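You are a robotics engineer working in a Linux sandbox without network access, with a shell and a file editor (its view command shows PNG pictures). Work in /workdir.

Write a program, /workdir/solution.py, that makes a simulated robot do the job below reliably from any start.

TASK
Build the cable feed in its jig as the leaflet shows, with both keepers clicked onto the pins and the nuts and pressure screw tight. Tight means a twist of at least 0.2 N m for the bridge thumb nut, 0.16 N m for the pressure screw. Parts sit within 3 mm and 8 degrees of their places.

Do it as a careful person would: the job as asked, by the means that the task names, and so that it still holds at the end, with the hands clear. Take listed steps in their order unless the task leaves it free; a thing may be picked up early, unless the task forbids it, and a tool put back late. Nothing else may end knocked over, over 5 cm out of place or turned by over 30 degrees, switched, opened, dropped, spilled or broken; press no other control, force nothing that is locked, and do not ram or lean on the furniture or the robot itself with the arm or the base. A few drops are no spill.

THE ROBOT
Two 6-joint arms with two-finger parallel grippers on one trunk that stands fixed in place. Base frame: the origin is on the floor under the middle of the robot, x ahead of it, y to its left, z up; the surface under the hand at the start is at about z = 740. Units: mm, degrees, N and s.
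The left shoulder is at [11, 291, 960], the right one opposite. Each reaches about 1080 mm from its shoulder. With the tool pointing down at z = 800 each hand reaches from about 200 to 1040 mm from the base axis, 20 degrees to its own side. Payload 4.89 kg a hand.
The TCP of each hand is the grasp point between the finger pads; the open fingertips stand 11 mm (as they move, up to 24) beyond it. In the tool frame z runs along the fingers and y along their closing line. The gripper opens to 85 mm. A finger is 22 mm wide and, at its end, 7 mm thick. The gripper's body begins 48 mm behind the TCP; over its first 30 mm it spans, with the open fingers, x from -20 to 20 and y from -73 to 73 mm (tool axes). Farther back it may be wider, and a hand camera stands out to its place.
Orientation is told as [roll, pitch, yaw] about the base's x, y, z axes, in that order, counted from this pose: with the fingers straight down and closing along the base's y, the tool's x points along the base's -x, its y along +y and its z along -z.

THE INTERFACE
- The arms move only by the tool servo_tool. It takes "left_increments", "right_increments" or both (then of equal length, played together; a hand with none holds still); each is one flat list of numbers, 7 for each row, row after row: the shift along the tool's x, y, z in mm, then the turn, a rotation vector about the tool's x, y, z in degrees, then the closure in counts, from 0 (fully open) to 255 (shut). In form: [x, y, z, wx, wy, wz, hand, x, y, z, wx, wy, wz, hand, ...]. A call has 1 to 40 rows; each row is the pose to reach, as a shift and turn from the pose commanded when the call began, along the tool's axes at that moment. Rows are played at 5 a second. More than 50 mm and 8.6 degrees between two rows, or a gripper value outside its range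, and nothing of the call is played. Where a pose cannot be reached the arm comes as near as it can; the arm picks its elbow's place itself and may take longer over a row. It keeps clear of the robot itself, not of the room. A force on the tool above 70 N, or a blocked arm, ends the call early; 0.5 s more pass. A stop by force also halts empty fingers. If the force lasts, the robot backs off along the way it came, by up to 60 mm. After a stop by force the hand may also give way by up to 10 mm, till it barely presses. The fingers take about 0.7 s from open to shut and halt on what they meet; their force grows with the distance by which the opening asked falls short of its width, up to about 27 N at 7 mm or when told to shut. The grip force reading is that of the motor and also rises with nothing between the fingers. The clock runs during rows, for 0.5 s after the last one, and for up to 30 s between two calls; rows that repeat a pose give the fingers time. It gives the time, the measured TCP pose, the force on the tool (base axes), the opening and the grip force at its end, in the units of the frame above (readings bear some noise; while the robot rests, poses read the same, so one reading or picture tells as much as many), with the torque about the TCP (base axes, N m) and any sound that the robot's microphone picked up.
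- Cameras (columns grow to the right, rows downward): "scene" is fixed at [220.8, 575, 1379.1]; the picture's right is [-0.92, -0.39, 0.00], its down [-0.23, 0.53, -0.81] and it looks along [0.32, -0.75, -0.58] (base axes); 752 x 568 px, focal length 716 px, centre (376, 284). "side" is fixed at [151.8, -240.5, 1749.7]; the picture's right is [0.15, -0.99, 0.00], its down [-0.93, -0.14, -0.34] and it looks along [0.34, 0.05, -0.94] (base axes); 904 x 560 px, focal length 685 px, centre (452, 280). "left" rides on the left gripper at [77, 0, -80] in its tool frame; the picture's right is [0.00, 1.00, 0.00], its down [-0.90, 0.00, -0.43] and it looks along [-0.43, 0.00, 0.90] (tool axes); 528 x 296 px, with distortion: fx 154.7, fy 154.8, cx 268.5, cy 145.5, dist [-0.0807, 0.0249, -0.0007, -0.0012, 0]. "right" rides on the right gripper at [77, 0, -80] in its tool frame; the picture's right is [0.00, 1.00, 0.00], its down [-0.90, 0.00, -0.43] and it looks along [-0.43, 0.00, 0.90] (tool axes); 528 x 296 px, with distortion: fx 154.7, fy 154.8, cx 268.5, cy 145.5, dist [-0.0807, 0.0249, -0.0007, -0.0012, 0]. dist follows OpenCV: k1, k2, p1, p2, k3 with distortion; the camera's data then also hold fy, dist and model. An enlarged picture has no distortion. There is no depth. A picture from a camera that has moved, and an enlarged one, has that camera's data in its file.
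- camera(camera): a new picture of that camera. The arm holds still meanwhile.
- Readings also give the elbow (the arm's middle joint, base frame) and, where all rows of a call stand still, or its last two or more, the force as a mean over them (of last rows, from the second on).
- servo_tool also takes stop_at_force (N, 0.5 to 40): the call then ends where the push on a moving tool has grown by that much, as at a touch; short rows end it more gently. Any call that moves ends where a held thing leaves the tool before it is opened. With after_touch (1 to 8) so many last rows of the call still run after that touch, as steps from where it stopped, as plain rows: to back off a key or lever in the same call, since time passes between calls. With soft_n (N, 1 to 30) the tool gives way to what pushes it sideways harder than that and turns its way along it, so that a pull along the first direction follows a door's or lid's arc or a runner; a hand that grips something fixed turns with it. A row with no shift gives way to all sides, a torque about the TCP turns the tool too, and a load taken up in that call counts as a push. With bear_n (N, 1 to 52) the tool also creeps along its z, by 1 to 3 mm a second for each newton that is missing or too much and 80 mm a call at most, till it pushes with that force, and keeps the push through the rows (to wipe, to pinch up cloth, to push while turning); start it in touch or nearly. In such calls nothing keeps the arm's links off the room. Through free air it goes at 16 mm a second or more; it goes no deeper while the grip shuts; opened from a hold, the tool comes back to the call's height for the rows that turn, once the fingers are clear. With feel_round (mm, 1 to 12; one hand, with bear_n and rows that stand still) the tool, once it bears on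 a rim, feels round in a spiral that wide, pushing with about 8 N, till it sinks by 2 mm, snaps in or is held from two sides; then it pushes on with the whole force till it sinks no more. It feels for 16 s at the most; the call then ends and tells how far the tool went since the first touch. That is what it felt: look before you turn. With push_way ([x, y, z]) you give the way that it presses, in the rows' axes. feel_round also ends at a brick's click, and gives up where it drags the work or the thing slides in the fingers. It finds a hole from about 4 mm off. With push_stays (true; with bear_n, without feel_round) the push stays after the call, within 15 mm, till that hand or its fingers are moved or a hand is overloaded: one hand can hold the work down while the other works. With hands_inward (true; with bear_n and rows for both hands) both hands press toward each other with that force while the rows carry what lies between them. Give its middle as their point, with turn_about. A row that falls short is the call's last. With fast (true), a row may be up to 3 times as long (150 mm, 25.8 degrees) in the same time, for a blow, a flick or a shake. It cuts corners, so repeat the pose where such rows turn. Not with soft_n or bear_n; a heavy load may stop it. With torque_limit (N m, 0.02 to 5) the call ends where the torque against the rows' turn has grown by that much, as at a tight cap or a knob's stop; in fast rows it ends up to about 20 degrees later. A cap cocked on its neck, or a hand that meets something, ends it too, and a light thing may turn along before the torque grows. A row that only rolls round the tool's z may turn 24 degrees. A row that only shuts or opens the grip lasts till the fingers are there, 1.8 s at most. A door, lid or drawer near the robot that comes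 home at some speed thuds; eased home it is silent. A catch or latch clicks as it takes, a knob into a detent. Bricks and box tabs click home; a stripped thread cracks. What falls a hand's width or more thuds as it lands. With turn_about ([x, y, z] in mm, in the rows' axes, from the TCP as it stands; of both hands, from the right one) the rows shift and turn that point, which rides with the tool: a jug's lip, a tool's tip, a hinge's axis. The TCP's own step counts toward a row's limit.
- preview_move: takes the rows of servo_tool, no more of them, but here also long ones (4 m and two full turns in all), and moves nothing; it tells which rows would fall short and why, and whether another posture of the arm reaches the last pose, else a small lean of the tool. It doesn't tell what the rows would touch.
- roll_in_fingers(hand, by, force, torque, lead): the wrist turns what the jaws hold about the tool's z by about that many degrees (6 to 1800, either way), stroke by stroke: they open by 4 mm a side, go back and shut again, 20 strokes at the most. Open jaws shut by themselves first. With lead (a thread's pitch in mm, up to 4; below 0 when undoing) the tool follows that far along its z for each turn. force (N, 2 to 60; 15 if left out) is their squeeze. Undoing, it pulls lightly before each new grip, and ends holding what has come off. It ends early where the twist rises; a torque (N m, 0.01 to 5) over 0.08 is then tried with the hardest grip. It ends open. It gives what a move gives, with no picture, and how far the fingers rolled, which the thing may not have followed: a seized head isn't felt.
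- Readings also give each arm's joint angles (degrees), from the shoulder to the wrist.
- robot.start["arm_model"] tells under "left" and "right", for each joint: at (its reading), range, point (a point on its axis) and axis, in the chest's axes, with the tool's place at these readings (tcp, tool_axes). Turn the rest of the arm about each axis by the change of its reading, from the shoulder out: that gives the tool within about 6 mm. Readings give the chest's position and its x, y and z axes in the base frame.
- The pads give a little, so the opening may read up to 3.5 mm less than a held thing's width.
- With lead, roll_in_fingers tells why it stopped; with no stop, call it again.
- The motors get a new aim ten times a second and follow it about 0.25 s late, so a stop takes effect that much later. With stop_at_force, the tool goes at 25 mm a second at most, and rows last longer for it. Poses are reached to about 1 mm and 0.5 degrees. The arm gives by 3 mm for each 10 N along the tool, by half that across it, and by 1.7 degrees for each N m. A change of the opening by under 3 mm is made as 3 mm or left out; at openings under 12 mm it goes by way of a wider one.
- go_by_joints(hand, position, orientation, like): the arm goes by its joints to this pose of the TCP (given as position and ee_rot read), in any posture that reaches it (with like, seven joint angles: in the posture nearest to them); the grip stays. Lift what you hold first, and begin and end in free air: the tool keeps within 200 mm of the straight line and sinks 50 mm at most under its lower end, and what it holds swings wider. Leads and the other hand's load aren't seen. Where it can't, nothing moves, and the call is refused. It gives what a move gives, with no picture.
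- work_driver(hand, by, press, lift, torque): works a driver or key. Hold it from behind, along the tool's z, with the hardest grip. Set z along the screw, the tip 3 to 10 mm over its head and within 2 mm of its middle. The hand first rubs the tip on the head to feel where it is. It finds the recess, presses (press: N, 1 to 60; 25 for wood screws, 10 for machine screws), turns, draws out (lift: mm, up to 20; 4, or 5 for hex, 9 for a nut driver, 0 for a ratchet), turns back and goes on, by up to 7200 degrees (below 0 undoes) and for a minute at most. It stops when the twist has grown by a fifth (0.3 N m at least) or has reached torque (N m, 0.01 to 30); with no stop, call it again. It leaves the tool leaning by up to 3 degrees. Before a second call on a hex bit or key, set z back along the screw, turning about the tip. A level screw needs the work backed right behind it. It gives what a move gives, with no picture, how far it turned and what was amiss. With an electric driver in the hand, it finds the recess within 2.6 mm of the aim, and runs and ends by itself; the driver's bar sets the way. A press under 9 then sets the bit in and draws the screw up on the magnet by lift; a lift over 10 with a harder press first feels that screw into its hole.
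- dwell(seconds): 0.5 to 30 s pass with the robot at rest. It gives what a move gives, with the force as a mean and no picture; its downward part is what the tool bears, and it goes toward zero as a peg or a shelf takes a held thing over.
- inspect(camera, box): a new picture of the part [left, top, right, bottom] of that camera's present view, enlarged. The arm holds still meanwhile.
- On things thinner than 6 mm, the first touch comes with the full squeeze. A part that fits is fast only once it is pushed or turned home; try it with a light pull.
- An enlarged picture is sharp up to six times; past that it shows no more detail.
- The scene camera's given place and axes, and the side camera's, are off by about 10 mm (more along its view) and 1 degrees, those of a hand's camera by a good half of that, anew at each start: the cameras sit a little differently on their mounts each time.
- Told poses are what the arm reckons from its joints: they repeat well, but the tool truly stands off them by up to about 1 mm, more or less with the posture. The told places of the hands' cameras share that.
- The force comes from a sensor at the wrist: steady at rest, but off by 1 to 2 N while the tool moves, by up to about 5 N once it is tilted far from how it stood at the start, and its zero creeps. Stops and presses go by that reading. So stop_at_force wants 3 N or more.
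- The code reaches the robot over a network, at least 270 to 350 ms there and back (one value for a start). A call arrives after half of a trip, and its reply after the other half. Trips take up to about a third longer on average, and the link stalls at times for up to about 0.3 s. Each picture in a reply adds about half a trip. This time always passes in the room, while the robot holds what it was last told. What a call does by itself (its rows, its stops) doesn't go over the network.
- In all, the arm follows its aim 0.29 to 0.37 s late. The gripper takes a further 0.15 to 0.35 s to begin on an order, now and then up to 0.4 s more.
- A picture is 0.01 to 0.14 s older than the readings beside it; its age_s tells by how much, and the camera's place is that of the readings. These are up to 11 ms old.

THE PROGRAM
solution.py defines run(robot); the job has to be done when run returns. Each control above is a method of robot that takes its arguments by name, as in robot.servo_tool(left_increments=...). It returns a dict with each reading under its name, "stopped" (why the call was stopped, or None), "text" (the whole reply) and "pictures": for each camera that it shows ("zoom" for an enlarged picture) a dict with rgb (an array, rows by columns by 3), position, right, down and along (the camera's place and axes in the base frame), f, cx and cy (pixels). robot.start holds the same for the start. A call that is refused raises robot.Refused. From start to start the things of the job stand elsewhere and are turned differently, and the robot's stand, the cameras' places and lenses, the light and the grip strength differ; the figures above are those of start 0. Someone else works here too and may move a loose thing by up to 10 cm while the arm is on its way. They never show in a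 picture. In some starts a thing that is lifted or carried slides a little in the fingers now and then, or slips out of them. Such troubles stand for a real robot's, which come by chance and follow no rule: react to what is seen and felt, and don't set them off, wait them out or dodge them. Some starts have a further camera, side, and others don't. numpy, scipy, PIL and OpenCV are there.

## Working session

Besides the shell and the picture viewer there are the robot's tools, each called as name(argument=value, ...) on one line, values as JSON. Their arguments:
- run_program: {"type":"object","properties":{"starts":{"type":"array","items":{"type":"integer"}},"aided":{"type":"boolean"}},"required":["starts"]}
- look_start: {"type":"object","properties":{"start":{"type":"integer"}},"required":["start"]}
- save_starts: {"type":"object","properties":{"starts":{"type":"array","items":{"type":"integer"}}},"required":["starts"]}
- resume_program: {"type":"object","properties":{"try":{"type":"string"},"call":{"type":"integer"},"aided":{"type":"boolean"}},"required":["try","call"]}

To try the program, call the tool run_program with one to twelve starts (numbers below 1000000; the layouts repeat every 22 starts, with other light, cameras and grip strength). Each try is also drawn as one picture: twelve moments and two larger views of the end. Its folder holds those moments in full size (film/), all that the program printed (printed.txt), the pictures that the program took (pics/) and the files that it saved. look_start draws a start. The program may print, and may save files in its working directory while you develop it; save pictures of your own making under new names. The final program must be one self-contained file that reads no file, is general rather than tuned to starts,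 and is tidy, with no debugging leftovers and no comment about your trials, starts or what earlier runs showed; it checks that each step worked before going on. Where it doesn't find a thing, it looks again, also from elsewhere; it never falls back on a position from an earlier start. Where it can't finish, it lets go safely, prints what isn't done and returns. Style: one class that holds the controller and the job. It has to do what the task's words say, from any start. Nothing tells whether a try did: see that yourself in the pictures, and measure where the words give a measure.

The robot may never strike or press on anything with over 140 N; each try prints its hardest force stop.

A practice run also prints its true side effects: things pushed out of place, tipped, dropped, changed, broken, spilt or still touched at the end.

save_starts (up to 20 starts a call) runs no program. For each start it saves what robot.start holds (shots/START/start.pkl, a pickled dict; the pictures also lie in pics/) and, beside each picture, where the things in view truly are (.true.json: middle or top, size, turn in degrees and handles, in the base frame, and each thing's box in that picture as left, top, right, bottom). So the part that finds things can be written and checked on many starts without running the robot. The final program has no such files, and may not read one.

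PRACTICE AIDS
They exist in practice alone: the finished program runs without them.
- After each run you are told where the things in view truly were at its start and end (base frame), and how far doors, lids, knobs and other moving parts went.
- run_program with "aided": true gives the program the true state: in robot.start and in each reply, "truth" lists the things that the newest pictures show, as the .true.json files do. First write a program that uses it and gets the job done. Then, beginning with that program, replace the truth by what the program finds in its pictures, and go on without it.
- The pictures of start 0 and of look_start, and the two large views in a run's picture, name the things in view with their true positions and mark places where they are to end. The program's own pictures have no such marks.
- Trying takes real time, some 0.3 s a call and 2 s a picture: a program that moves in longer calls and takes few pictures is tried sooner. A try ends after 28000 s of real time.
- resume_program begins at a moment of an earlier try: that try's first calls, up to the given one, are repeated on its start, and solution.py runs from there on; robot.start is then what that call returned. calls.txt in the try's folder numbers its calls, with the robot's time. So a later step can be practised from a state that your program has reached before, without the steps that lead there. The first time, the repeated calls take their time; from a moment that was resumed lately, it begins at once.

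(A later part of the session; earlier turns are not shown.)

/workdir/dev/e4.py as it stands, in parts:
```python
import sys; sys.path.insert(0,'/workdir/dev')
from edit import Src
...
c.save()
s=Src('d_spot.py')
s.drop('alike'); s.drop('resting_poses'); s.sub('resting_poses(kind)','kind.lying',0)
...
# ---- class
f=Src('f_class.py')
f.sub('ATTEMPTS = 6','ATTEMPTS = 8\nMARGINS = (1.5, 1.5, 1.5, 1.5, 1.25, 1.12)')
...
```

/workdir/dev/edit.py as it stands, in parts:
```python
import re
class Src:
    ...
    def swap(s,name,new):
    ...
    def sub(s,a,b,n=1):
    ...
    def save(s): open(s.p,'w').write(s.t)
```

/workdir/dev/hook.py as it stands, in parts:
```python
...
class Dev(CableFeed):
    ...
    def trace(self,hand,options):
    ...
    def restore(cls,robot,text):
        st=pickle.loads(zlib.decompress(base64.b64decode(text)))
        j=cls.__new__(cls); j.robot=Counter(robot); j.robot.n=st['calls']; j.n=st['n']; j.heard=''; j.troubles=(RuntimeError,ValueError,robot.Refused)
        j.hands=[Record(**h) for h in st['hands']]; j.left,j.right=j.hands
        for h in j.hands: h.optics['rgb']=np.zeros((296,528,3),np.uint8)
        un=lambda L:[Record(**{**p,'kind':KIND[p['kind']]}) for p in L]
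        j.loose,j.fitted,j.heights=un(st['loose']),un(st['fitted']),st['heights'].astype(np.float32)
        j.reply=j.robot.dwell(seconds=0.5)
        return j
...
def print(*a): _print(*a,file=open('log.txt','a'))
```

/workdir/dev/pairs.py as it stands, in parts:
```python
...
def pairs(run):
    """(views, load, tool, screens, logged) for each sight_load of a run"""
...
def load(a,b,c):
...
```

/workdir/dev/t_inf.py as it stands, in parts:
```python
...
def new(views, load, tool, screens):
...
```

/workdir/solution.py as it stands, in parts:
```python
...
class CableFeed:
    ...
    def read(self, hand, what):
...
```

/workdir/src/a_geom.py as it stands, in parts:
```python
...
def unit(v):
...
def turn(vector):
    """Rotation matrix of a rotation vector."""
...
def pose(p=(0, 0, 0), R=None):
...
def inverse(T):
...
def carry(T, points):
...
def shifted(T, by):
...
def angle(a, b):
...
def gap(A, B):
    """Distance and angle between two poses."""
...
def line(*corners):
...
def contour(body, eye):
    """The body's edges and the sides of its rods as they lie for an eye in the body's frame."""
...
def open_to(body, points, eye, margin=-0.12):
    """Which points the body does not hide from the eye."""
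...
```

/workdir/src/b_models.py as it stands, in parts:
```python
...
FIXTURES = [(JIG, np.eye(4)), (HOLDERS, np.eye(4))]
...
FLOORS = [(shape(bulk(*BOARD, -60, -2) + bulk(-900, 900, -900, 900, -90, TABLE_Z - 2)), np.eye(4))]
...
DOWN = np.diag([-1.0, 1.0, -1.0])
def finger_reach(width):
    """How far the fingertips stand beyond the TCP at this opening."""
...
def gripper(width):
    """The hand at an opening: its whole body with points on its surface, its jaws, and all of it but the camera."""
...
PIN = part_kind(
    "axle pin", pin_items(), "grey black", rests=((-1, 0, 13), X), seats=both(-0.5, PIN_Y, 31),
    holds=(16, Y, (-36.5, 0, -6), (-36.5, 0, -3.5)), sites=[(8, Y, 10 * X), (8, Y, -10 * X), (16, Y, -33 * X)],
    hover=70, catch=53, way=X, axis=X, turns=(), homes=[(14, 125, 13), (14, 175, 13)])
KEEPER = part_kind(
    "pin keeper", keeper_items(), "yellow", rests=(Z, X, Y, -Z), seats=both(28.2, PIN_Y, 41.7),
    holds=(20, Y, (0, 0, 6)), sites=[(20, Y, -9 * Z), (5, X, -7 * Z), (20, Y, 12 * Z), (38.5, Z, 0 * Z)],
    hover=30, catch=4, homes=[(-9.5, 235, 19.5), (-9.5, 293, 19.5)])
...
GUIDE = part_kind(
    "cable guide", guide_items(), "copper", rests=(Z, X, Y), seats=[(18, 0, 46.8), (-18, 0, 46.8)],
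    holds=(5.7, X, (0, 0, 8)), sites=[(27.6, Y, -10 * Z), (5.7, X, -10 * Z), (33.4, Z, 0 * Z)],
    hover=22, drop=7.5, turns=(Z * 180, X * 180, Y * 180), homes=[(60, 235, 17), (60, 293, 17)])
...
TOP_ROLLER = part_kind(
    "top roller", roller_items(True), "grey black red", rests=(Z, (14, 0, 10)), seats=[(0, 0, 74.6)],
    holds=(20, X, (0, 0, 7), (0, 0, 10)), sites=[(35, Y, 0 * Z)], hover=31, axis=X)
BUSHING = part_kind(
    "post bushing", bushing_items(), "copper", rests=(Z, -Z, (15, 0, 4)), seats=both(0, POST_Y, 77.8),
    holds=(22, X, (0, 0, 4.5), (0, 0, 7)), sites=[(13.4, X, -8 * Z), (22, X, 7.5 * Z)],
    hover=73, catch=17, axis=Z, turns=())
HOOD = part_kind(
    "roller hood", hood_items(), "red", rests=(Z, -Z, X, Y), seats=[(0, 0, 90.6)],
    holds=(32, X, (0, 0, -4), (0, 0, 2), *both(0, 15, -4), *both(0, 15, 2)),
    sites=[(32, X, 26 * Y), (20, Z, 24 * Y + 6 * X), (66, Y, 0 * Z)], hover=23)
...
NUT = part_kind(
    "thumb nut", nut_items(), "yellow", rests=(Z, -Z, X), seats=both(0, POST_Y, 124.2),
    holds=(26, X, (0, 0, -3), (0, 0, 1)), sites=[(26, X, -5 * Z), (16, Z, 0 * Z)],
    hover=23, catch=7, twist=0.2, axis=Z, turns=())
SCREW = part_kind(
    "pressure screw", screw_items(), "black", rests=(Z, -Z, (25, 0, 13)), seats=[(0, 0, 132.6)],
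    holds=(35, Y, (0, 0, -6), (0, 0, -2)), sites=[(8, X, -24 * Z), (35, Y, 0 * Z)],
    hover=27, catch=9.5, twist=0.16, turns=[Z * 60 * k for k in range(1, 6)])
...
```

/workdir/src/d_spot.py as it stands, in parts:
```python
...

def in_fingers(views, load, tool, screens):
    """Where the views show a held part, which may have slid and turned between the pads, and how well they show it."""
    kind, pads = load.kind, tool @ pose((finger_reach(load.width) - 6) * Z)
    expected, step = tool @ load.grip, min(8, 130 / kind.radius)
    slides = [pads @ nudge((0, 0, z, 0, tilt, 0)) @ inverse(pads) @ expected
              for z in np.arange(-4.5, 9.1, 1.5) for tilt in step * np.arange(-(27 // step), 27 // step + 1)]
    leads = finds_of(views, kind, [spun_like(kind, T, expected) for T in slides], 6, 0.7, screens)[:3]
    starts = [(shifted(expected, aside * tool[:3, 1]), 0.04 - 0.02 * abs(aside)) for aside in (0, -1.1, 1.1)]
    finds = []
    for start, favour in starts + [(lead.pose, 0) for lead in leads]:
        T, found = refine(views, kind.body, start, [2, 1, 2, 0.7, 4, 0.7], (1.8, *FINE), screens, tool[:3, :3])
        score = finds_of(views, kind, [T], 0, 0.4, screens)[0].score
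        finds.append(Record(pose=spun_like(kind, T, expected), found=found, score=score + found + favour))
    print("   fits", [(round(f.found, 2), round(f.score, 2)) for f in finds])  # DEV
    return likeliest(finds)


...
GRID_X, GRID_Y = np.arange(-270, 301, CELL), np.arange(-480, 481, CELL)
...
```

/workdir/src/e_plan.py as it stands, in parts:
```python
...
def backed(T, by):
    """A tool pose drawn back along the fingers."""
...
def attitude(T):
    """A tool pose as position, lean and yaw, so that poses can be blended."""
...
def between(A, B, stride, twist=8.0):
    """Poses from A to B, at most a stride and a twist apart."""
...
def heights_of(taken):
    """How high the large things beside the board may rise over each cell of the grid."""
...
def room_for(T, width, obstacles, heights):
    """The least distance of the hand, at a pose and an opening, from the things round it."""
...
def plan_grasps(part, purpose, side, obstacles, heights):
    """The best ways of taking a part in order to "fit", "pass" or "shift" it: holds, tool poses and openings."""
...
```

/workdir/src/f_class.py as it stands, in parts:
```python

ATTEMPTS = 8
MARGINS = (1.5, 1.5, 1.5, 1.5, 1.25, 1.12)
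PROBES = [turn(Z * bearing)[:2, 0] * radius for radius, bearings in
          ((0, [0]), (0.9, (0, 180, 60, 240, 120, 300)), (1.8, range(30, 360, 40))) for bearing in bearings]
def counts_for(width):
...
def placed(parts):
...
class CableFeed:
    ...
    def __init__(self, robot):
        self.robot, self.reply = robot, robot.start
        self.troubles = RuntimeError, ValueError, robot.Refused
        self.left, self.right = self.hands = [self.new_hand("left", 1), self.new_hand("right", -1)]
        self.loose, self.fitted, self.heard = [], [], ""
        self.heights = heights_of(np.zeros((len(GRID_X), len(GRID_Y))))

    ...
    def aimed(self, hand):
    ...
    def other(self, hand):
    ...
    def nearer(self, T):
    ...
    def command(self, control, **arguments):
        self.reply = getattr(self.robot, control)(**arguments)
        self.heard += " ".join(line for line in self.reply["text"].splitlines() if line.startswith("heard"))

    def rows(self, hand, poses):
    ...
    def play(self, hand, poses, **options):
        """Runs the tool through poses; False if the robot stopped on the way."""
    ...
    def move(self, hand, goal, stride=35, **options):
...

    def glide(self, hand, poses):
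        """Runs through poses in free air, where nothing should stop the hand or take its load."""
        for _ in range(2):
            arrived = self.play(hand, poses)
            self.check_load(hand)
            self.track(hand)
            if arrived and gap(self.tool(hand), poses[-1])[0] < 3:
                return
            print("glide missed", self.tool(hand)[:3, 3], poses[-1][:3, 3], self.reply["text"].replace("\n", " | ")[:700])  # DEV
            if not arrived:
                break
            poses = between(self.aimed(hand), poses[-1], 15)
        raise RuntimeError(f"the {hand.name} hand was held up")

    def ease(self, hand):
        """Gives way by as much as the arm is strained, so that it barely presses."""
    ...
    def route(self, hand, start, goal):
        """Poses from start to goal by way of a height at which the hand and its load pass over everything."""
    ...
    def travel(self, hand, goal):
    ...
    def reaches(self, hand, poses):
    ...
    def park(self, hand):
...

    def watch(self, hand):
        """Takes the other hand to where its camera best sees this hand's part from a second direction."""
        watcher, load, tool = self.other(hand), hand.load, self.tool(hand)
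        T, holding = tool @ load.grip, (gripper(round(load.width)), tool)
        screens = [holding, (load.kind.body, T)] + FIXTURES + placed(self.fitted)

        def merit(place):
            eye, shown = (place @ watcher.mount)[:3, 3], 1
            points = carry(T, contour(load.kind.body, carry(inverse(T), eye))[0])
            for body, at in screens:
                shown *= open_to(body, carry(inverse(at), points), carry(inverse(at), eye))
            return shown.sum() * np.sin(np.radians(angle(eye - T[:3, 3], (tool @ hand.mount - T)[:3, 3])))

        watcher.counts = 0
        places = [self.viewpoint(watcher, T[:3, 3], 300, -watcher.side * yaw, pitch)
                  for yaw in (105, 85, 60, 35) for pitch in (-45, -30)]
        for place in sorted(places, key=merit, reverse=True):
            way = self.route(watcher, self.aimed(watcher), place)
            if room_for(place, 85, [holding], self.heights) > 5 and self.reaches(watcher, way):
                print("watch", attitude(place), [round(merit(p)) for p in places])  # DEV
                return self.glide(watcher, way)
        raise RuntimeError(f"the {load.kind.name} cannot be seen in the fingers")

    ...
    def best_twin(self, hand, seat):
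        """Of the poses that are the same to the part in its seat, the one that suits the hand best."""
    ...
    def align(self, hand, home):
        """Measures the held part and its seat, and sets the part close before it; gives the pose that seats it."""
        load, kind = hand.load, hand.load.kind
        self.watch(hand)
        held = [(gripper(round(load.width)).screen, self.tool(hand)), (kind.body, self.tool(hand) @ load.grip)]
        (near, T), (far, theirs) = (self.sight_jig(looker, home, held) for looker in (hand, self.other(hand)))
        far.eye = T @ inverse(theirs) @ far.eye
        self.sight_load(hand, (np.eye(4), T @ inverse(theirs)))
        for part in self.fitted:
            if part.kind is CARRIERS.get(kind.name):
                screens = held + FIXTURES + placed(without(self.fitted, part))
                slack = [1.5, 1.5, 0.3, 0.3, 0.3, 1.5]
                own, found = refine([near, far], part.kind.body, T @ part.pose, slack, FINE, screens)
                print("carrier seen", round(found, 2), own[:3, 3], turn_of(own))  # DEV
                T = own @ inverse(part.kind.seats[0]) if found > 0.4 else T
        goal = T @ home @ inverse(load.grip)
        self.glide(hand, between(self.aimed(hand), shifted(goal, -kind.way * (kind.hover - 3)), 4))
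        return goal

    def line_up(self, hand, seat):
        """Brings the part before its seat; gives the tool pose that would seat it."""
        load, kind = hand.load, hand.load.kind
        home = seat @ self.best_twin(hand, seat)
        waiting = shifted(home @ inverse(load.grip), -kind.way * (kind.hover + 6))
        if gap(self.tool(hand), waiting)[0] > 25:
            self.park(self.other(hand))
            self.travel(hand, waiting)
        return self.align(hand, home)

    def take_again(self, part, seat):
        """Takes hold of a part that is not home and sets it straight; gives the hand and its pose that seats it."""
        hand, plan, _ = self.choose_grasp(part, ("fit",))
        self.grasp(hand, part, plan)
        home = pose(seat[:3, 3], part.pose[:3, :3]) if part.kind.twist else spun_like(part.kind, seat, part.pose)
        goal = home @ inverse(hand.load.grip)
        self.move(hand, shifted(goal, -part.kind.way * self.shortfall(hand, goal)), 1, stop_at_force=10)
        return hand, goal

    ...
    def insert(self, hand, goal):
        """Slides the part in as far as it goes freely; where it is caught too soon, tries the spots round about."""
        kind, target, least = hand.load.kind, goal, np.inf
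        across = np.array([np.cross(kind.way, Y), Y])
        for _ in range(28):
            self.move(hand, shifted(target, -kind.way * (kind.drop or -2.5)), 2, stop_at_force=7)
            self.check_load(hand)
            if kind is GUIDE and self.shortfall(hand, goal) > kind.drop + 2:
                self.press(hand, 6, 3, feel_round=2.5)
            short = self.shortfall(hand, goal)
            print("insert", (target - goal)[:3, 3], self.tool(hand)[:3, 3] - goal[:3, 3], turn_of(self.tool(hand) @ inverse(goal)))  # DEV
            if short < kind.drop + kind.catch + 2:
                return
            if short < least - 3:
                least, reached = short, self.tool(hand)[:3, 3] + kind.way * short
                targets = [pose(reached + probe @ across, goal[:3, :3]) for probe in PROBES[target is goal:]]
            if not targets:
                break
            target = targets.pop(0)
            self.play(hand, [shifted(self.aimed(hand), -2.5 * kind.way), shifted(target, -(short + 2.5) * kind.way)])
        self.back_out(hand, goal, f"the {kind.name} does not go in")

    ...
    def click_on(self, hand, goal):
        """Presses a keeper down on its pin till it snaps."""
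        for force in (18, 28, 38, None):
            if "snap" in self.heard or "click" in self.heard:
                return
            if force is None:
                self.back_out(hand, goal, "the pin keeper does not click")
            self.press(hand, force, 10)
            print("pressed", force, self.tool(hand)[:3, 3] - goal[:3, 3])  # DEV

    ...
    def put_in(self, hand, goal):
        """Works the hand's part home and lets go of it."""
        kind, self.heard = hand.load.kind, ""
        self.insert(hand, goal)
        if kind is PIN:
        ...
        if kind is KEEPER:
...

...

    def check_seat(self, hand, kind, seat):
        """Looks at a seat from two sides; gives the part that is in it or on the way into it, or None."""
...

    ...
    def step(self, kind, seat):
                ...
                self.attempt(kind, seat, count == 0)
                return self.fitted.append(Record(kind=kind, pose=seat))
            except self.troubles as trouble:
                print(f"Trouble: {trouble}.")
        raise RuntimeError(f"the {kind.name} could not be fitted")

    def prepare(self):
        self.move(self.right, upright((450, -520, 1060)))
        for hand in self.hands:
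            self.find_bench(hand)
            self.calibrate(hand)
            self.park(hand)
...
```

```bash
cd /workdir && sed -n 165,206p runs/019_start56/log.txt | cut -c1-210; cat runs/019_start56/printed.txt | head; grep -h "SOUND" runs/01[79]*/log.txt | sed 's/SOUND [0-9]*//' | sort | uniq -c
```

```text
Trouble: the cable guide is not in its place.
seated cable guide 0.34 0.15 [-0.26  0.11  0.19] [0.02 1.43 0.23]
seated cable guide 0.25 0.25 [ 1.95  1.88 20.03] [0.28 0.01 0.15]
survey 0 [('bridge', [85, -185, 11], 1.0, 1.17), ('yoke', [-103, -159, 8], 1.0, 1.16), ('screw', [-3, -298, 35], 1.0, 1.07), ('hood', [-69, -349, 5], 1.0, 1.28), ('roller', [-189, 166, 3], 1.0, 0.92), ('nut', [
examine cable guide -> cable guide [ 60.32 293.1   17.  ] [0. 0. 1.] 0.99 0.77
plan left fit 1.5 19.7 [ 60.32 293.1   49.14   0.     0.     0.   -90.  ]
last look 0.93 0.81 [-0.06 -0.16 -0.01] [ 0.01 -0.    0.06]
  call 367 left {'stop_at_force': 7} at [ 60.77 293.01  49.06] off aim [ 0.52  0.07 -0.07] F [-0.4  0.2  1.1] w 19.2 | 
clasp cable guide 5.7 5.9
twin [ 18.     0.    78.94   0.     0.     0.   -90.  ] room 1.1
watch [   4.2  -146.03  225.88   44.83   -3.92    0.     85.  ] [174, 152, 184, 162, 171, 147, 168, 143]
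jig seen left 0.8 [ 0.48 -0.2  -0.06] [-0.    0.02  0.04]
jig seen right 0.76 [0.6  0.01 0.04] [-0.    0.04  0.04]
   fits [0.75, 0.72, 0.63, 0.7] [0.78, 0.78, 0.78]
in hand 0.77 [-0.09 -0.66 -0.  ] [-0.09 -0.88  0.04]
glide missed [16.67 -0.55 99.82] [19.21 -0.59 97.87] clock: 850.4 | left_position: [676.1, -6.4, 857.3] | left_ee_rot: [-0.8, 0.7, -90.2] | left_wrist_force: [-9.5, 0.7, 6.7] | left_torque: [-0.02, 0.2, -0.02] 
  call 379 left {'stop_at_force': 7} at [18.57 -0.95 96.63] off aim [-0.64 -0.36 10.26] F [-7.2 -1.2  2.2] w 6.3 | stopped in row 4 (left hand): the force on the tool changed by as much as was asked; the c
  call 380 left {'bear_n': 6, 'push_way': [-0.018559110021629403, 0.009885233459213216, 0.9997788963539196], 'feel_round': 2.5} at [11.27 -0.65 96.22] off aim [-7.3  0.3 -0.4] F [ 0.4 -1.3  5.4] w 5.9 | 
insert [0. 0. 0.] [-8.04  0.04 17.35] [-0.01 -0.83 -0.1 ]
  call 383 left {'stop_at_force': 7} at [11.27 -0.35 95.62] off aim [-0.8   0.2   9.25] F [-0.8  0.6  2.5] w 5.9 | stopped in row 5 (left hand): the force on the tool changed by as much as was asked; the c
  call 384 left {'bear_n': 6, 'push_way': [-0.016813034793156698, 0.004651568703641866, 0.9998478308070883], 'feel_round': 2.5} at [13.37  2.15 96.02] off aim [2.1 2.5 0.4] F [-2.6 -1.7  7. ] w 5.9 | 
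insert [-7.14  0.04  0.  ] [-6.04  2.94 17.35] [0.28 0.17 0.31]
  call 387 left {'stop_at_force': 7} at [10.67 -0.05 95.42] off aim [0.4  0.5  9.05] F [-0.2  0.1  1.4] w 5.9 | stopped in row 5 (left hand): the force on the tool changed by as much as was asked; the c
  call 388 left {'bear_n': 6, 'push_way': [-0.020300043182741728, 0.0029096291195928464, 0.9997896990393357], 'feel_round': 2.5} at [ 9.67  4.15 96.22] off aim [-1.   4.2  0.8] F [-2.7 -1.1  8.7] w 5.9 | 
insert [-8.94  0.04  0.  ] [-9.44  4.44 17.45] [-0.01 -0.03  0.71]
  call 391 left {'stop_at_force': 7} at [11.07  0.85 95.92] off aim [-0.55  0.62  9.55] F [-1.3  0.6  2. ] w 5.9 | stopped in row 5 (left hand): the force on the tool changed by as much as was asked; the c
  call 392 left {'bear_n': 6, 'push_way': [-0.015065894603016354, 0.0011637044254276423, 0.9998858257880352], 'feel_round': 2.5} at [11.87  1.15 95.52] off aim [ 0.8  0.3 -0.4] F [-0.4 -2.2  6.6] w 5.9 | 
insert [-7.59  0.82  0.  ] [-7.34  2.14 16.85] [-0.02  0.17  2.81]
  call 395 left {'stop_at_force': 7} at [11.17 -0.95 96.12] off aim [0.45 0.38 9.75] F [0.  1.  2.3] w 5.9 | stopped in row 4 (left hand): the force on the tool changed by as much as was asked; the c
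  SOUND 396 heard: pop
  call 396 left {'bear_n': 6, 'push_way': [-0.011574534442518138, -0.0005803059347412185, 0.9999328444437962], 'feel_round': 2.5} at [13.97 -0.05 95.92] off aim [ 2.8  0.9 -0.2] F [-1.7 -0.8  1.7] w 5.9 | stopp
insert [-8.49 -0.74  0.  ] [-5.24  0.54 17.05] [0.08 0.37 0.22]
  SOUND 397 heard: snap
  call 398 left {'stop_at_force': 7} at [11.17  0.05 95.42] off aim [ 0.45 -0.18  9.05] F [-1.2  0.2  1.8] w 5.9 | stopped in row 6 (left hand): the force on the tool changed by as much as was asked; the c
  SOUND 399 heard: pop
  call 399 left {'bear_n': 6, 'push_way': [-0.018555043846821634, 0.004654763547920875, 0.999817005018496], 'feel_round': 2.5} at [12.27  0.65 95.22] off aim [ 1.1  0.6 -0.2] F [-0.3 -0.8  5.8] w 5.9 | 
insert [-8.49  0.82  0.  ] [-7.54  1.44 16.35] [0.08 0.27 2.71]
  call 402 left {'stop_at_force': 7} at [11.77 -0.75 95.72] off aim [0.15 0.58 9.35] F [-0.2  0.8  1.7] w 5.9 | stopped in row 4 (left hand): the force on the tool changed by as much as was asked; the c
  SOUND 403 heard: pop
  call 403 left {'bear_n': 6, 'push_way': [-0.01855707303292003, 0.008142508336101013, 0.9997946462141349], 'feel_round': 2.5} at [14.37 -2.75 93.12] off aim [ 2.6 -2.  -2.6] F [-1.2  1.2  6.7] w 5.9 | 
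insert [-7.59 -0.74  0.  ] [-4.94 -2.16 14.26] [-0.42  0.66  0.82]
  call 406 left {'stop_at_force': 7} at [14.07 -2.95 93.12] off aim [-0.2  -0.2   6.76] F [-0.6 -0.1  2.2] w 5.9 | stopped in row 5 (left hand): the force on the tool changed by as much as was asked; the c
      3    heard: pop
     29    heard: snap
      2    heard: thud
```

```bash
cd /workdir && cat > dev/t_watch.py <<'E'
from pairs import *
run='runs/019_start49'
mount=np.eye(4); R=np.array([[0,1,0],[-0.9,0,-0.43],[-0.43,0,0.9]]).T; u,_,vt=np.linalg.svd(R); mount=pose((77,0,-80),u@vt)
class H: pass
def viewpoint(point, away, yaw, pitch):
    R = turn(Z * yaw) @ turn(Y * pitch) @ DOWN
    sight = R @ mount[:3, :3] @ unit((0, -0.2, 1))
    return pose(point - away * sight - R @ mount[:3, 3], R)
def telling(body,T,eye,screens):
    points,ways=contour(body,carry(inverse(T),eye)); points=carry(T,points); shown=True
    for b,at in screens: shown&=open_to(b,carry(inverse(at),points),carry(inverse(at),eye))
    n=np.cross(unit(points-eye),ways@T[:3,:3].T)[shown]
    return n.T@n, shown.sum()
for a,b,c,log in pairs(run):
    V,ld,tool,scr=load(a,b,c); side=1 if V[1].who=='left' else -1
    T=tool@ld.grip; screens=[(gripper(round(ld.width)),tool),(ld.kind.body,T)]+scr[1:]
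    own=telling(ld.kind.body,T,(tool@mount)[:3,3],[scr[0]]+screens[1:])[0]
    P=[(yaw,pitch) for yaw in (105,85,60,35) for pitch in (-45,-30)]
    old=[];new=[];sd=[]
    for yaw,pitch in P:
        eye=(viewpoint(T[:3,3],300,-side*yaw,pitch)@mount)[:3,3]
        I,n=telling(ld.kind.body,T,eye,screens)
        old.append(n*np.sin(np.radians(angle(eye-T[:3,3],(tool@mount-T)[:3,3]))))
        new.append(1/np.trace(np.linalg.inv(I+own+1e-3*np.eye(3))))
    print(ld.kind.name,V[0].who,round(attitude(tool)[6]),'old',P[np.argmax(old)],'new',P[np.argmax(new)],np.round(new,1))
E
python3 dev/t_watch.py
```

```text
lower roller left 90 old (35, -45) new (35, -45) [ 5.2  2.5  4.1  1.8  7.9  4.5 14.7  9.7]
lower roller left 105 old (105, -45) new (105, -45) [45.5 37.2 44.5 25.9 41.5 34.3 24.4 29.3]
lower roller right -90 old (35, -45) new (35, -45) [ 5.2  2.5  4.1  1.8  7.9  4.5 14.7  9.8]
axle pin left 0 old (105, -45) new (105, -45) [28.1 24.3 26.2 16.1 13.1  1.4  3.8  2.8]
axle pin left 0 old (105, -45) new (105, -45) [28.  24.2 26.1 16.1 13.1  1.4  3.8  2.7]
pin keeper left 0 old (60, -45) new (105, -45) [10.9  7.4  9.8  6.3  8.9  5.9  6.6  3.6]
pin keeper left 0 old (105, -45) new (105, -45) [10.9  7.4  9.8  6.5  6.3  4.9  6.5  3.6]
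spring sleeve right 0 old (105, -45) new (105, -45) [16.  11.9 13.4 10.  13.2  9.  10.8  6.3]
spring sleeve right 0 old (105, -45) new (105, -45) [16.  11.9 13.4 10.  13.   9.1 10.9  6.4]
cable guide left -90 old (85, -45) new (35, -45) [ 8.   7.2  8.1  7.7 10.5  8.7 15.  11.3]
cable guide left -90 old (85, -45) new (35, -45) [ 6.8  6.8  8.1  7.7 10.4  8.6 14.9 11.2]
roller yoke right -90 old (35, -45) new (35, -45) [58.7 44.7 57.3 39.9 61.9 52.5 74.9 65.1]
top roller left 90 old (35, -45) new (35, -45) [ 6.4  2.9  5.5  2.2  9.   5.  16.  10.3]
post bushing right 90 old (35, -30) new (60, -30) [13.6 18.6 13.6 18.6 13.9 18.8 14.4 18.7]
post bushing left 0 old (35, -45) new (105, -45) [11.7  4.4  9.   3.1  9.5  5.7  8.7  4.4]
post bushing right 0 old (35, -45) new (105, -45) [11.7  4.5  9.   3.   9.6  5.7  8.7  4.5]
roller hood right -90 old (35, -45) new (35, -45) [17.8 11.3 17.4  9.4 20.2 14.1 26.9 20. ]
feed bridge right -90 old (35, -45) new (35, -45) [33.4 24.7 33.  21.6 39.5 31.9 54.8 42.4]
thumb nut right 0 old (35, -45) new (105, -45) [8.8 3.7 4.5 1.1 7.9 4.8 7.9 4.5]
thumb nut right 0 old (35, -45) new (105, -45) [9.  3.8 4.6 1.1 7.9 4.8 7.8 4.4]
pressure screw right 0 old (105, -45) new (105, -45) [22.9 12.4 16.2  2.3 16.9 12.  14.   8.4]
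```

```bash
cd /workdir && cat > /tmp/e2.py <<'E'
import sys; sys.path.insert(0,'/workdir/dev')
from edit import Src
s=Src('d_spot.py')
s.sub('def in_fingers(','''def insight(body, T, camera, screens):
    """How well the edges that a camera sees tell a body's place: the information matrix of its shifts."""
    eye, shown = camera[:3, 3], True
    points, ways = contour(body, carry(inverse(T), eye))
    for screen, at in [(body, T), *screens]:
        shown &= open_to(screen, carry(inverse(at) @ T, points), carry(inverse(at), eye))
    normals = np.cross(unit(carry(T, points) - eye), ways @ T[:3, :3].T)[shown]
    return normals.T @ normals + 0.01 * np.eye(3)


def in_fingers(''')
s.save()
s=Src('f_class.py')
s.swap('watch','''
    def watch(self, hand):
        """Takes the other hand to where its camera adds the most to what this hand's camera sees of its part."""
        watcher, load, tool = self.other(hand), hand.load, self.tool(hand)
        T, holding, screens = tool @ load.grip, gripper(round(load.width)), FIXTURES + placed(self.fitted)
        own = insight(load.kind.body, T, tool @ hand.mount, [(holding.screen, tool), *screens])

        def doubt(place):
            added = insight(load.kind.body, T, place @ watcher.mount, [(holding, tool), *screens])
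            return np.trace(np.linalg.inv(own + added))

        watcher.counts = 0
        places = [self.viewpoint(watcher, T[:3, 3], 300, -watcher.side * yaw, pitch)
                  for yaw in (105, 85, 60, 35) for pitch in (-45, -30)]
        for place in sorted(places, key=doubt):
            way = self.route(watcher, self.aimed(watcher), place)
            if room_for(place, 85, [(holding, tool)], self.heights) > 5 and self.reaches(watcher, way):
                print("watch", attitude(place))  # DEV
                return self.glide(watcher, way)
        raise RuntimeError(f"the {load.kind.name} cannot be seen in the fingers")
''')
s.sub('''        """Measures the held part and its seat, and sets the part close before it; gives the pose that seats it."""''',
      '''        """Measures the held part and its seat with both cameras; gives the tool pose that seats the part."""''')
s.sub('''        goal = T @ home @ inverse(load.grip)
        self.glide(hand, between(self.aimed(hand), shifted(goal, -kind.way * (kind.hover - 3)), 4))
        return goal
''','''        return T @ home @ inverse(load.grip)
''')
s.swap('line_up','''
    def line_up(self, hand, seat):
        """Sets the part close before its seat, measuring anew if it has slid; gives the tool pose that seats it."""
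        load, kind = hand.load, hand.load.kind
        home = seat @ self.best_twin(hand, seat)
        for _ in range(3):
            grip, waiting = load.grip, shifted(home @ inverse(load.grip), -kind.way * (kind.hover + 6))
            if gap(self.tool(hand), waiting)[0] > 25:
                self.park(self.other(hand))
                self.travel(hand, waiting)
            else:
                self.glide(hand, between(self.aimed(hand), waiting, 4), stop_at_force=7)
            goal = self.align(hand, home)
            if np.less(gap(grip, load.grip), (3.5, 5)).all():
                break
        self.glide(hand, between(self.aimed(hand), shifted(goal, -kind.way * (kind.hover - 3)), 4), stop_at_force=7)
        return goal
''')
s.sub('def glide(self, hand, poses):','def glide(self, hand, poses, **options):')
s.sub('arrived = self.play(hand, poses)','arrived = self.play(hand, poses, **options)')
s.sub('''            if short < kind.drop + kind.catch + 2:
                return
''','''            if np.linalg.norm(across @ (self.tool(hand) - goal)[:3, 3]) > 4.5:
                break
            if short < kind.drop + kind.catch + 2:
                return
''')
s.save()
E
python3 /tmp/e2.py; grep -h "^insert" runs/01[79]*/log.txt | python3 -c "
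import sys,re,numpy as np
v=np.array([[float(x) for x in re.findall(r'-?\d+\.?\d*',l)][:6] for l in sys.stdin])
pin=v[:,3]<-20
lat=np.where(pin,np.hypot(v[:,4],v[:,5]),np.hypot(v[:,3],v[:,4]))
print(len(v),np.histogram(lat,[0,1,2,3,3.5,4,4.5,6,10,100])[0])"
grep -c "^insert" runs/01[79]*/log.txt; for f in runs/01[79]*/log.txt; do awk -v f=$f '/^=== step/{s=$3" "$4" "$5} /^insert/{n[s]++} END{for(k in n) if(n[k]>4) print f,k,n[k]}' $f; done
```

```text
614 [376 157  55   3   0   0   3  16   4]
runs/017_start25/log.txt:19
runs/017_start26/log.txt:0
runs/017_start27/log.txt:19
runs/017_start28/log.txt:22
runs/017_start31/log.txt:0
runs/017_start33/log.txt:84
runs/017_start34/log.txt:0
runs/017_start36/log.txt:33
runs/017_start37/log.txt:0
runs/017_start40/log.txt:82
runs/017_start41/log.txt:88
runs/017_start42/log.txt:56
runs/019_start44/log.txt:21
runs/019_start48/log.txt:19
runs/019_start49/log.txt:31
runs/019_start51/log.txt:19
runs/019_start53/log.txt:19
runs/019_start56/log.txt:59
runs/019_start59/log.txt:20
runs/019_start63/log.txt:23
runs/017_start27/log.txt 2 axle pin 16
runs/017_start33/log.txt 9 cable guide 33
runs/017_start33/log.txt 8 cable guide 34
runs/017_start36/log.txt 12 post bushing 7
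runs/017_start40/log.txt 9 cable guide 26
runs/017_start40/log.txt 8 cable guide 39
runs/017_start41/log.txt 0 lower roller 72
runs/017_start41/log.txt 1 lower roller 16
runs/017_start42/log.txt 9 cable guide 17
runs/017_start42/log.txt 0 lower roller 16
runs/019_start49/log.txt 18 pressure screw 13
runs/019_start56/log.txt 18 pressure screw 17
runs/019_start56/log.txt 8 cable guide 25
```

```bash
cd /workdir && cat > /tmp/e3.py <<'E'
import sys; sys.path.insert(0,'/workdir/dev')
from edit import Src
s=Src('f_class.py')
s.sub('if gap(self.tool(hand), waiting)[0] > 25:','if np.greater(gap(self.tool(hand), waiting), (25, 30)).any():')
s.sub('self.loose, self.fitted, self.heard = [], [], ""','self.loose, self.fitted, self.heard = [], [], set()')
s.sub('''        self.heard += " ".join(line for line in self.reply["text"].splitlines() if line.startswith("heard"))
''','''        report = " ".join(line for line in self.reply["text"].splitlines() if line.startswith("heard"))
        self.heard |= {sound for sound in (*CLICKS, "pop") if sound in report}
''')
s.sub('''if "snap" in self.heard or "click" in self.heard:''','''if self.heard & CLICKS:''')
s.sub('''        kind, self.heard = hand.load.kind, ""
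''','''        kind, self.heard = hand.load.kind, self.heard - CLICKS
''')
s.sub('ATTEMPTS = 8\n','ATTEMPTS = 8\nCLICKS = {"snap", "click"}\n')
s.sub('''    def check_seat(''','''    def secure_keepers(self):
        """Presses the keepers down again with shut fingertips, after one was heard to pop off its pin."""
        self.heard.remove("pop")
        for keeper in [part for part in self.fitted if part.kind is KEEPER]:
            hand, home = self.nearer(keeper.pose), keeper.pose @ pose((7, 0, 19.5 + finger_reach(0)), DOWN)
            self.park(self.other(hand))
            hand.counts = counts_for(0)
            self.travel(hand, backed(home, 18))
            self.move(hand, home, 2, stop_at_force=7)
            self.play(hand, [self.aimed(hand)] * 10, bear_n=28)
            self.ease(hand)
            proud = (self.tool(hand) - home)[2, 3]
            print("secured", proud)  # DEV
            self.move(hand, backed(home, 18), 4)
            if abs(proud) > 2.5:
                raise RuntimeError("a pin keeper has come off its pin")

    def check_seat(''')
s.sub('''                return self.fitted.append(Record(kind=kind, pose=seat))
            except self.troubles as trouble:
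                print(f"Trouble: {trouble}.")
        raise RuntimeError(f"the {kind.name} could not be fitted")
''','''                break
            except self.troubles as trouble:
                print(f"Trouble: {trouble}.")
        else:
            raise RuntimeError(f"the {kind.name} could not be fitted")
        self.fitted.append(Record(kind=kind, pose=seat))
        if "pop" in self.heard:
            self.secure_keepers()
''')
s.save()
E
python3 /tmp/e3.py; sed -i "s/j.heard=''/j.heard=set()/" dev/hook.py; cat build.py; export OMP_NUM_THREADS=1 OPENBLAS_NUM_THREADS=1; cat > /tmp/tp.py <<'E'
import sys; sys.path.insert(0,'/workdir/dev')
from lib import *
H=heights_of(np.zeros((len(GRID_X),len(GRID_Y))))
for kind in (PIN,TOP_ROLLER,KEEPER,NUT,BUSHING,SCREW,GUIDE,HOOD):
  out=[];t0=time.time()
  for T in kind.lying[::max(1,len(kind.lying)//9)]:
    p=Record(kind=kind,pose=shifted(T,(-90,200,0))); r=''
    for purpose in ('fit','pass','shift'):
        L=plan_grasps(p,purpose,1,FLOORS,H)
        if L: r=purpose; break
    out.append(r)
  print(kind.name,out,round(time.time()-t0,1))
E
python3 /tmp/tp.py
```

```text
"""python3 build.py [dev/harness.py [UNTIL [statefile]]]  -> solution.py"""
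import sys,glob,re,pickle,zlib,base64
src=''.join(open(f).read() for f in sorted(glob.glob('/workdir/src/*.py')))
if len(sys.argv)>1:
    state=open(sys.argv[3]).read() if len(sys.argv)>3 else ''
    if state: print('resume at call',pickle.loads(zlib.decompress(base64.b64decode(state)))['calls'])
    src+='\n'+open('/workdir/dev/hook.py').read()+f'\nUNTIL={sys.argv[2] if len(sys.argv)>2 else 99}\nSTATE={state!r}\n'+open(sys.argv[1]).read()
else:
    src=''.join(l for l in src.splitlines(True) if '# DEV' not in l)
open('/workdir/solution.py','w').write(src)
axle pin ['fit', 'fit', 'fit', 'fit', 'pass', 'pass', 'pass', 'pass', 'fit', 'fit', 'fit'] 2.3
top roller ['fit', 'fit', 'fit', 'fit', 'pass', 'pass', 'pass', 'pass', 'pass', 'pass', 'pass'] 3.8
pin keeper ['fit', 'fit', 'pass', 'pass', 'pass', 'pass', 'pass', 'pass', 'pass'] 1.5
thumb nut ['fit', 'pass', 'pass', 'pass', 'pass', 'pass', 'pass', 'pass', 'pass'] 12.5
post bushing ['fit', 'pass', 'pass', 'pass', 'pass', 'pass', 'pass', 'pass', 'pass', 'pass'] 2.1
pressure screw ['fit', 'fit', 'pass', 'shift', 'shift', 'shift', 'shift', 'shift', 'shift', 'shift'] 3.2
cable guide ['fit', 'fit', 'fit', 'pass', 'pass', 'pass', 'pass', 'pass', 'pass'] 0.5
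roller hood ['fit', 'fit', 'pass', 'pass', 'pass', 'pass', 'pass', 'pass', 'pass'] 1.6
```

```bash
cd /workdir && python3 build.py dev/h_job.py && python3 -c "import ast;ast.parse(open('solution.py').read())"
```

```text
(no output)
```

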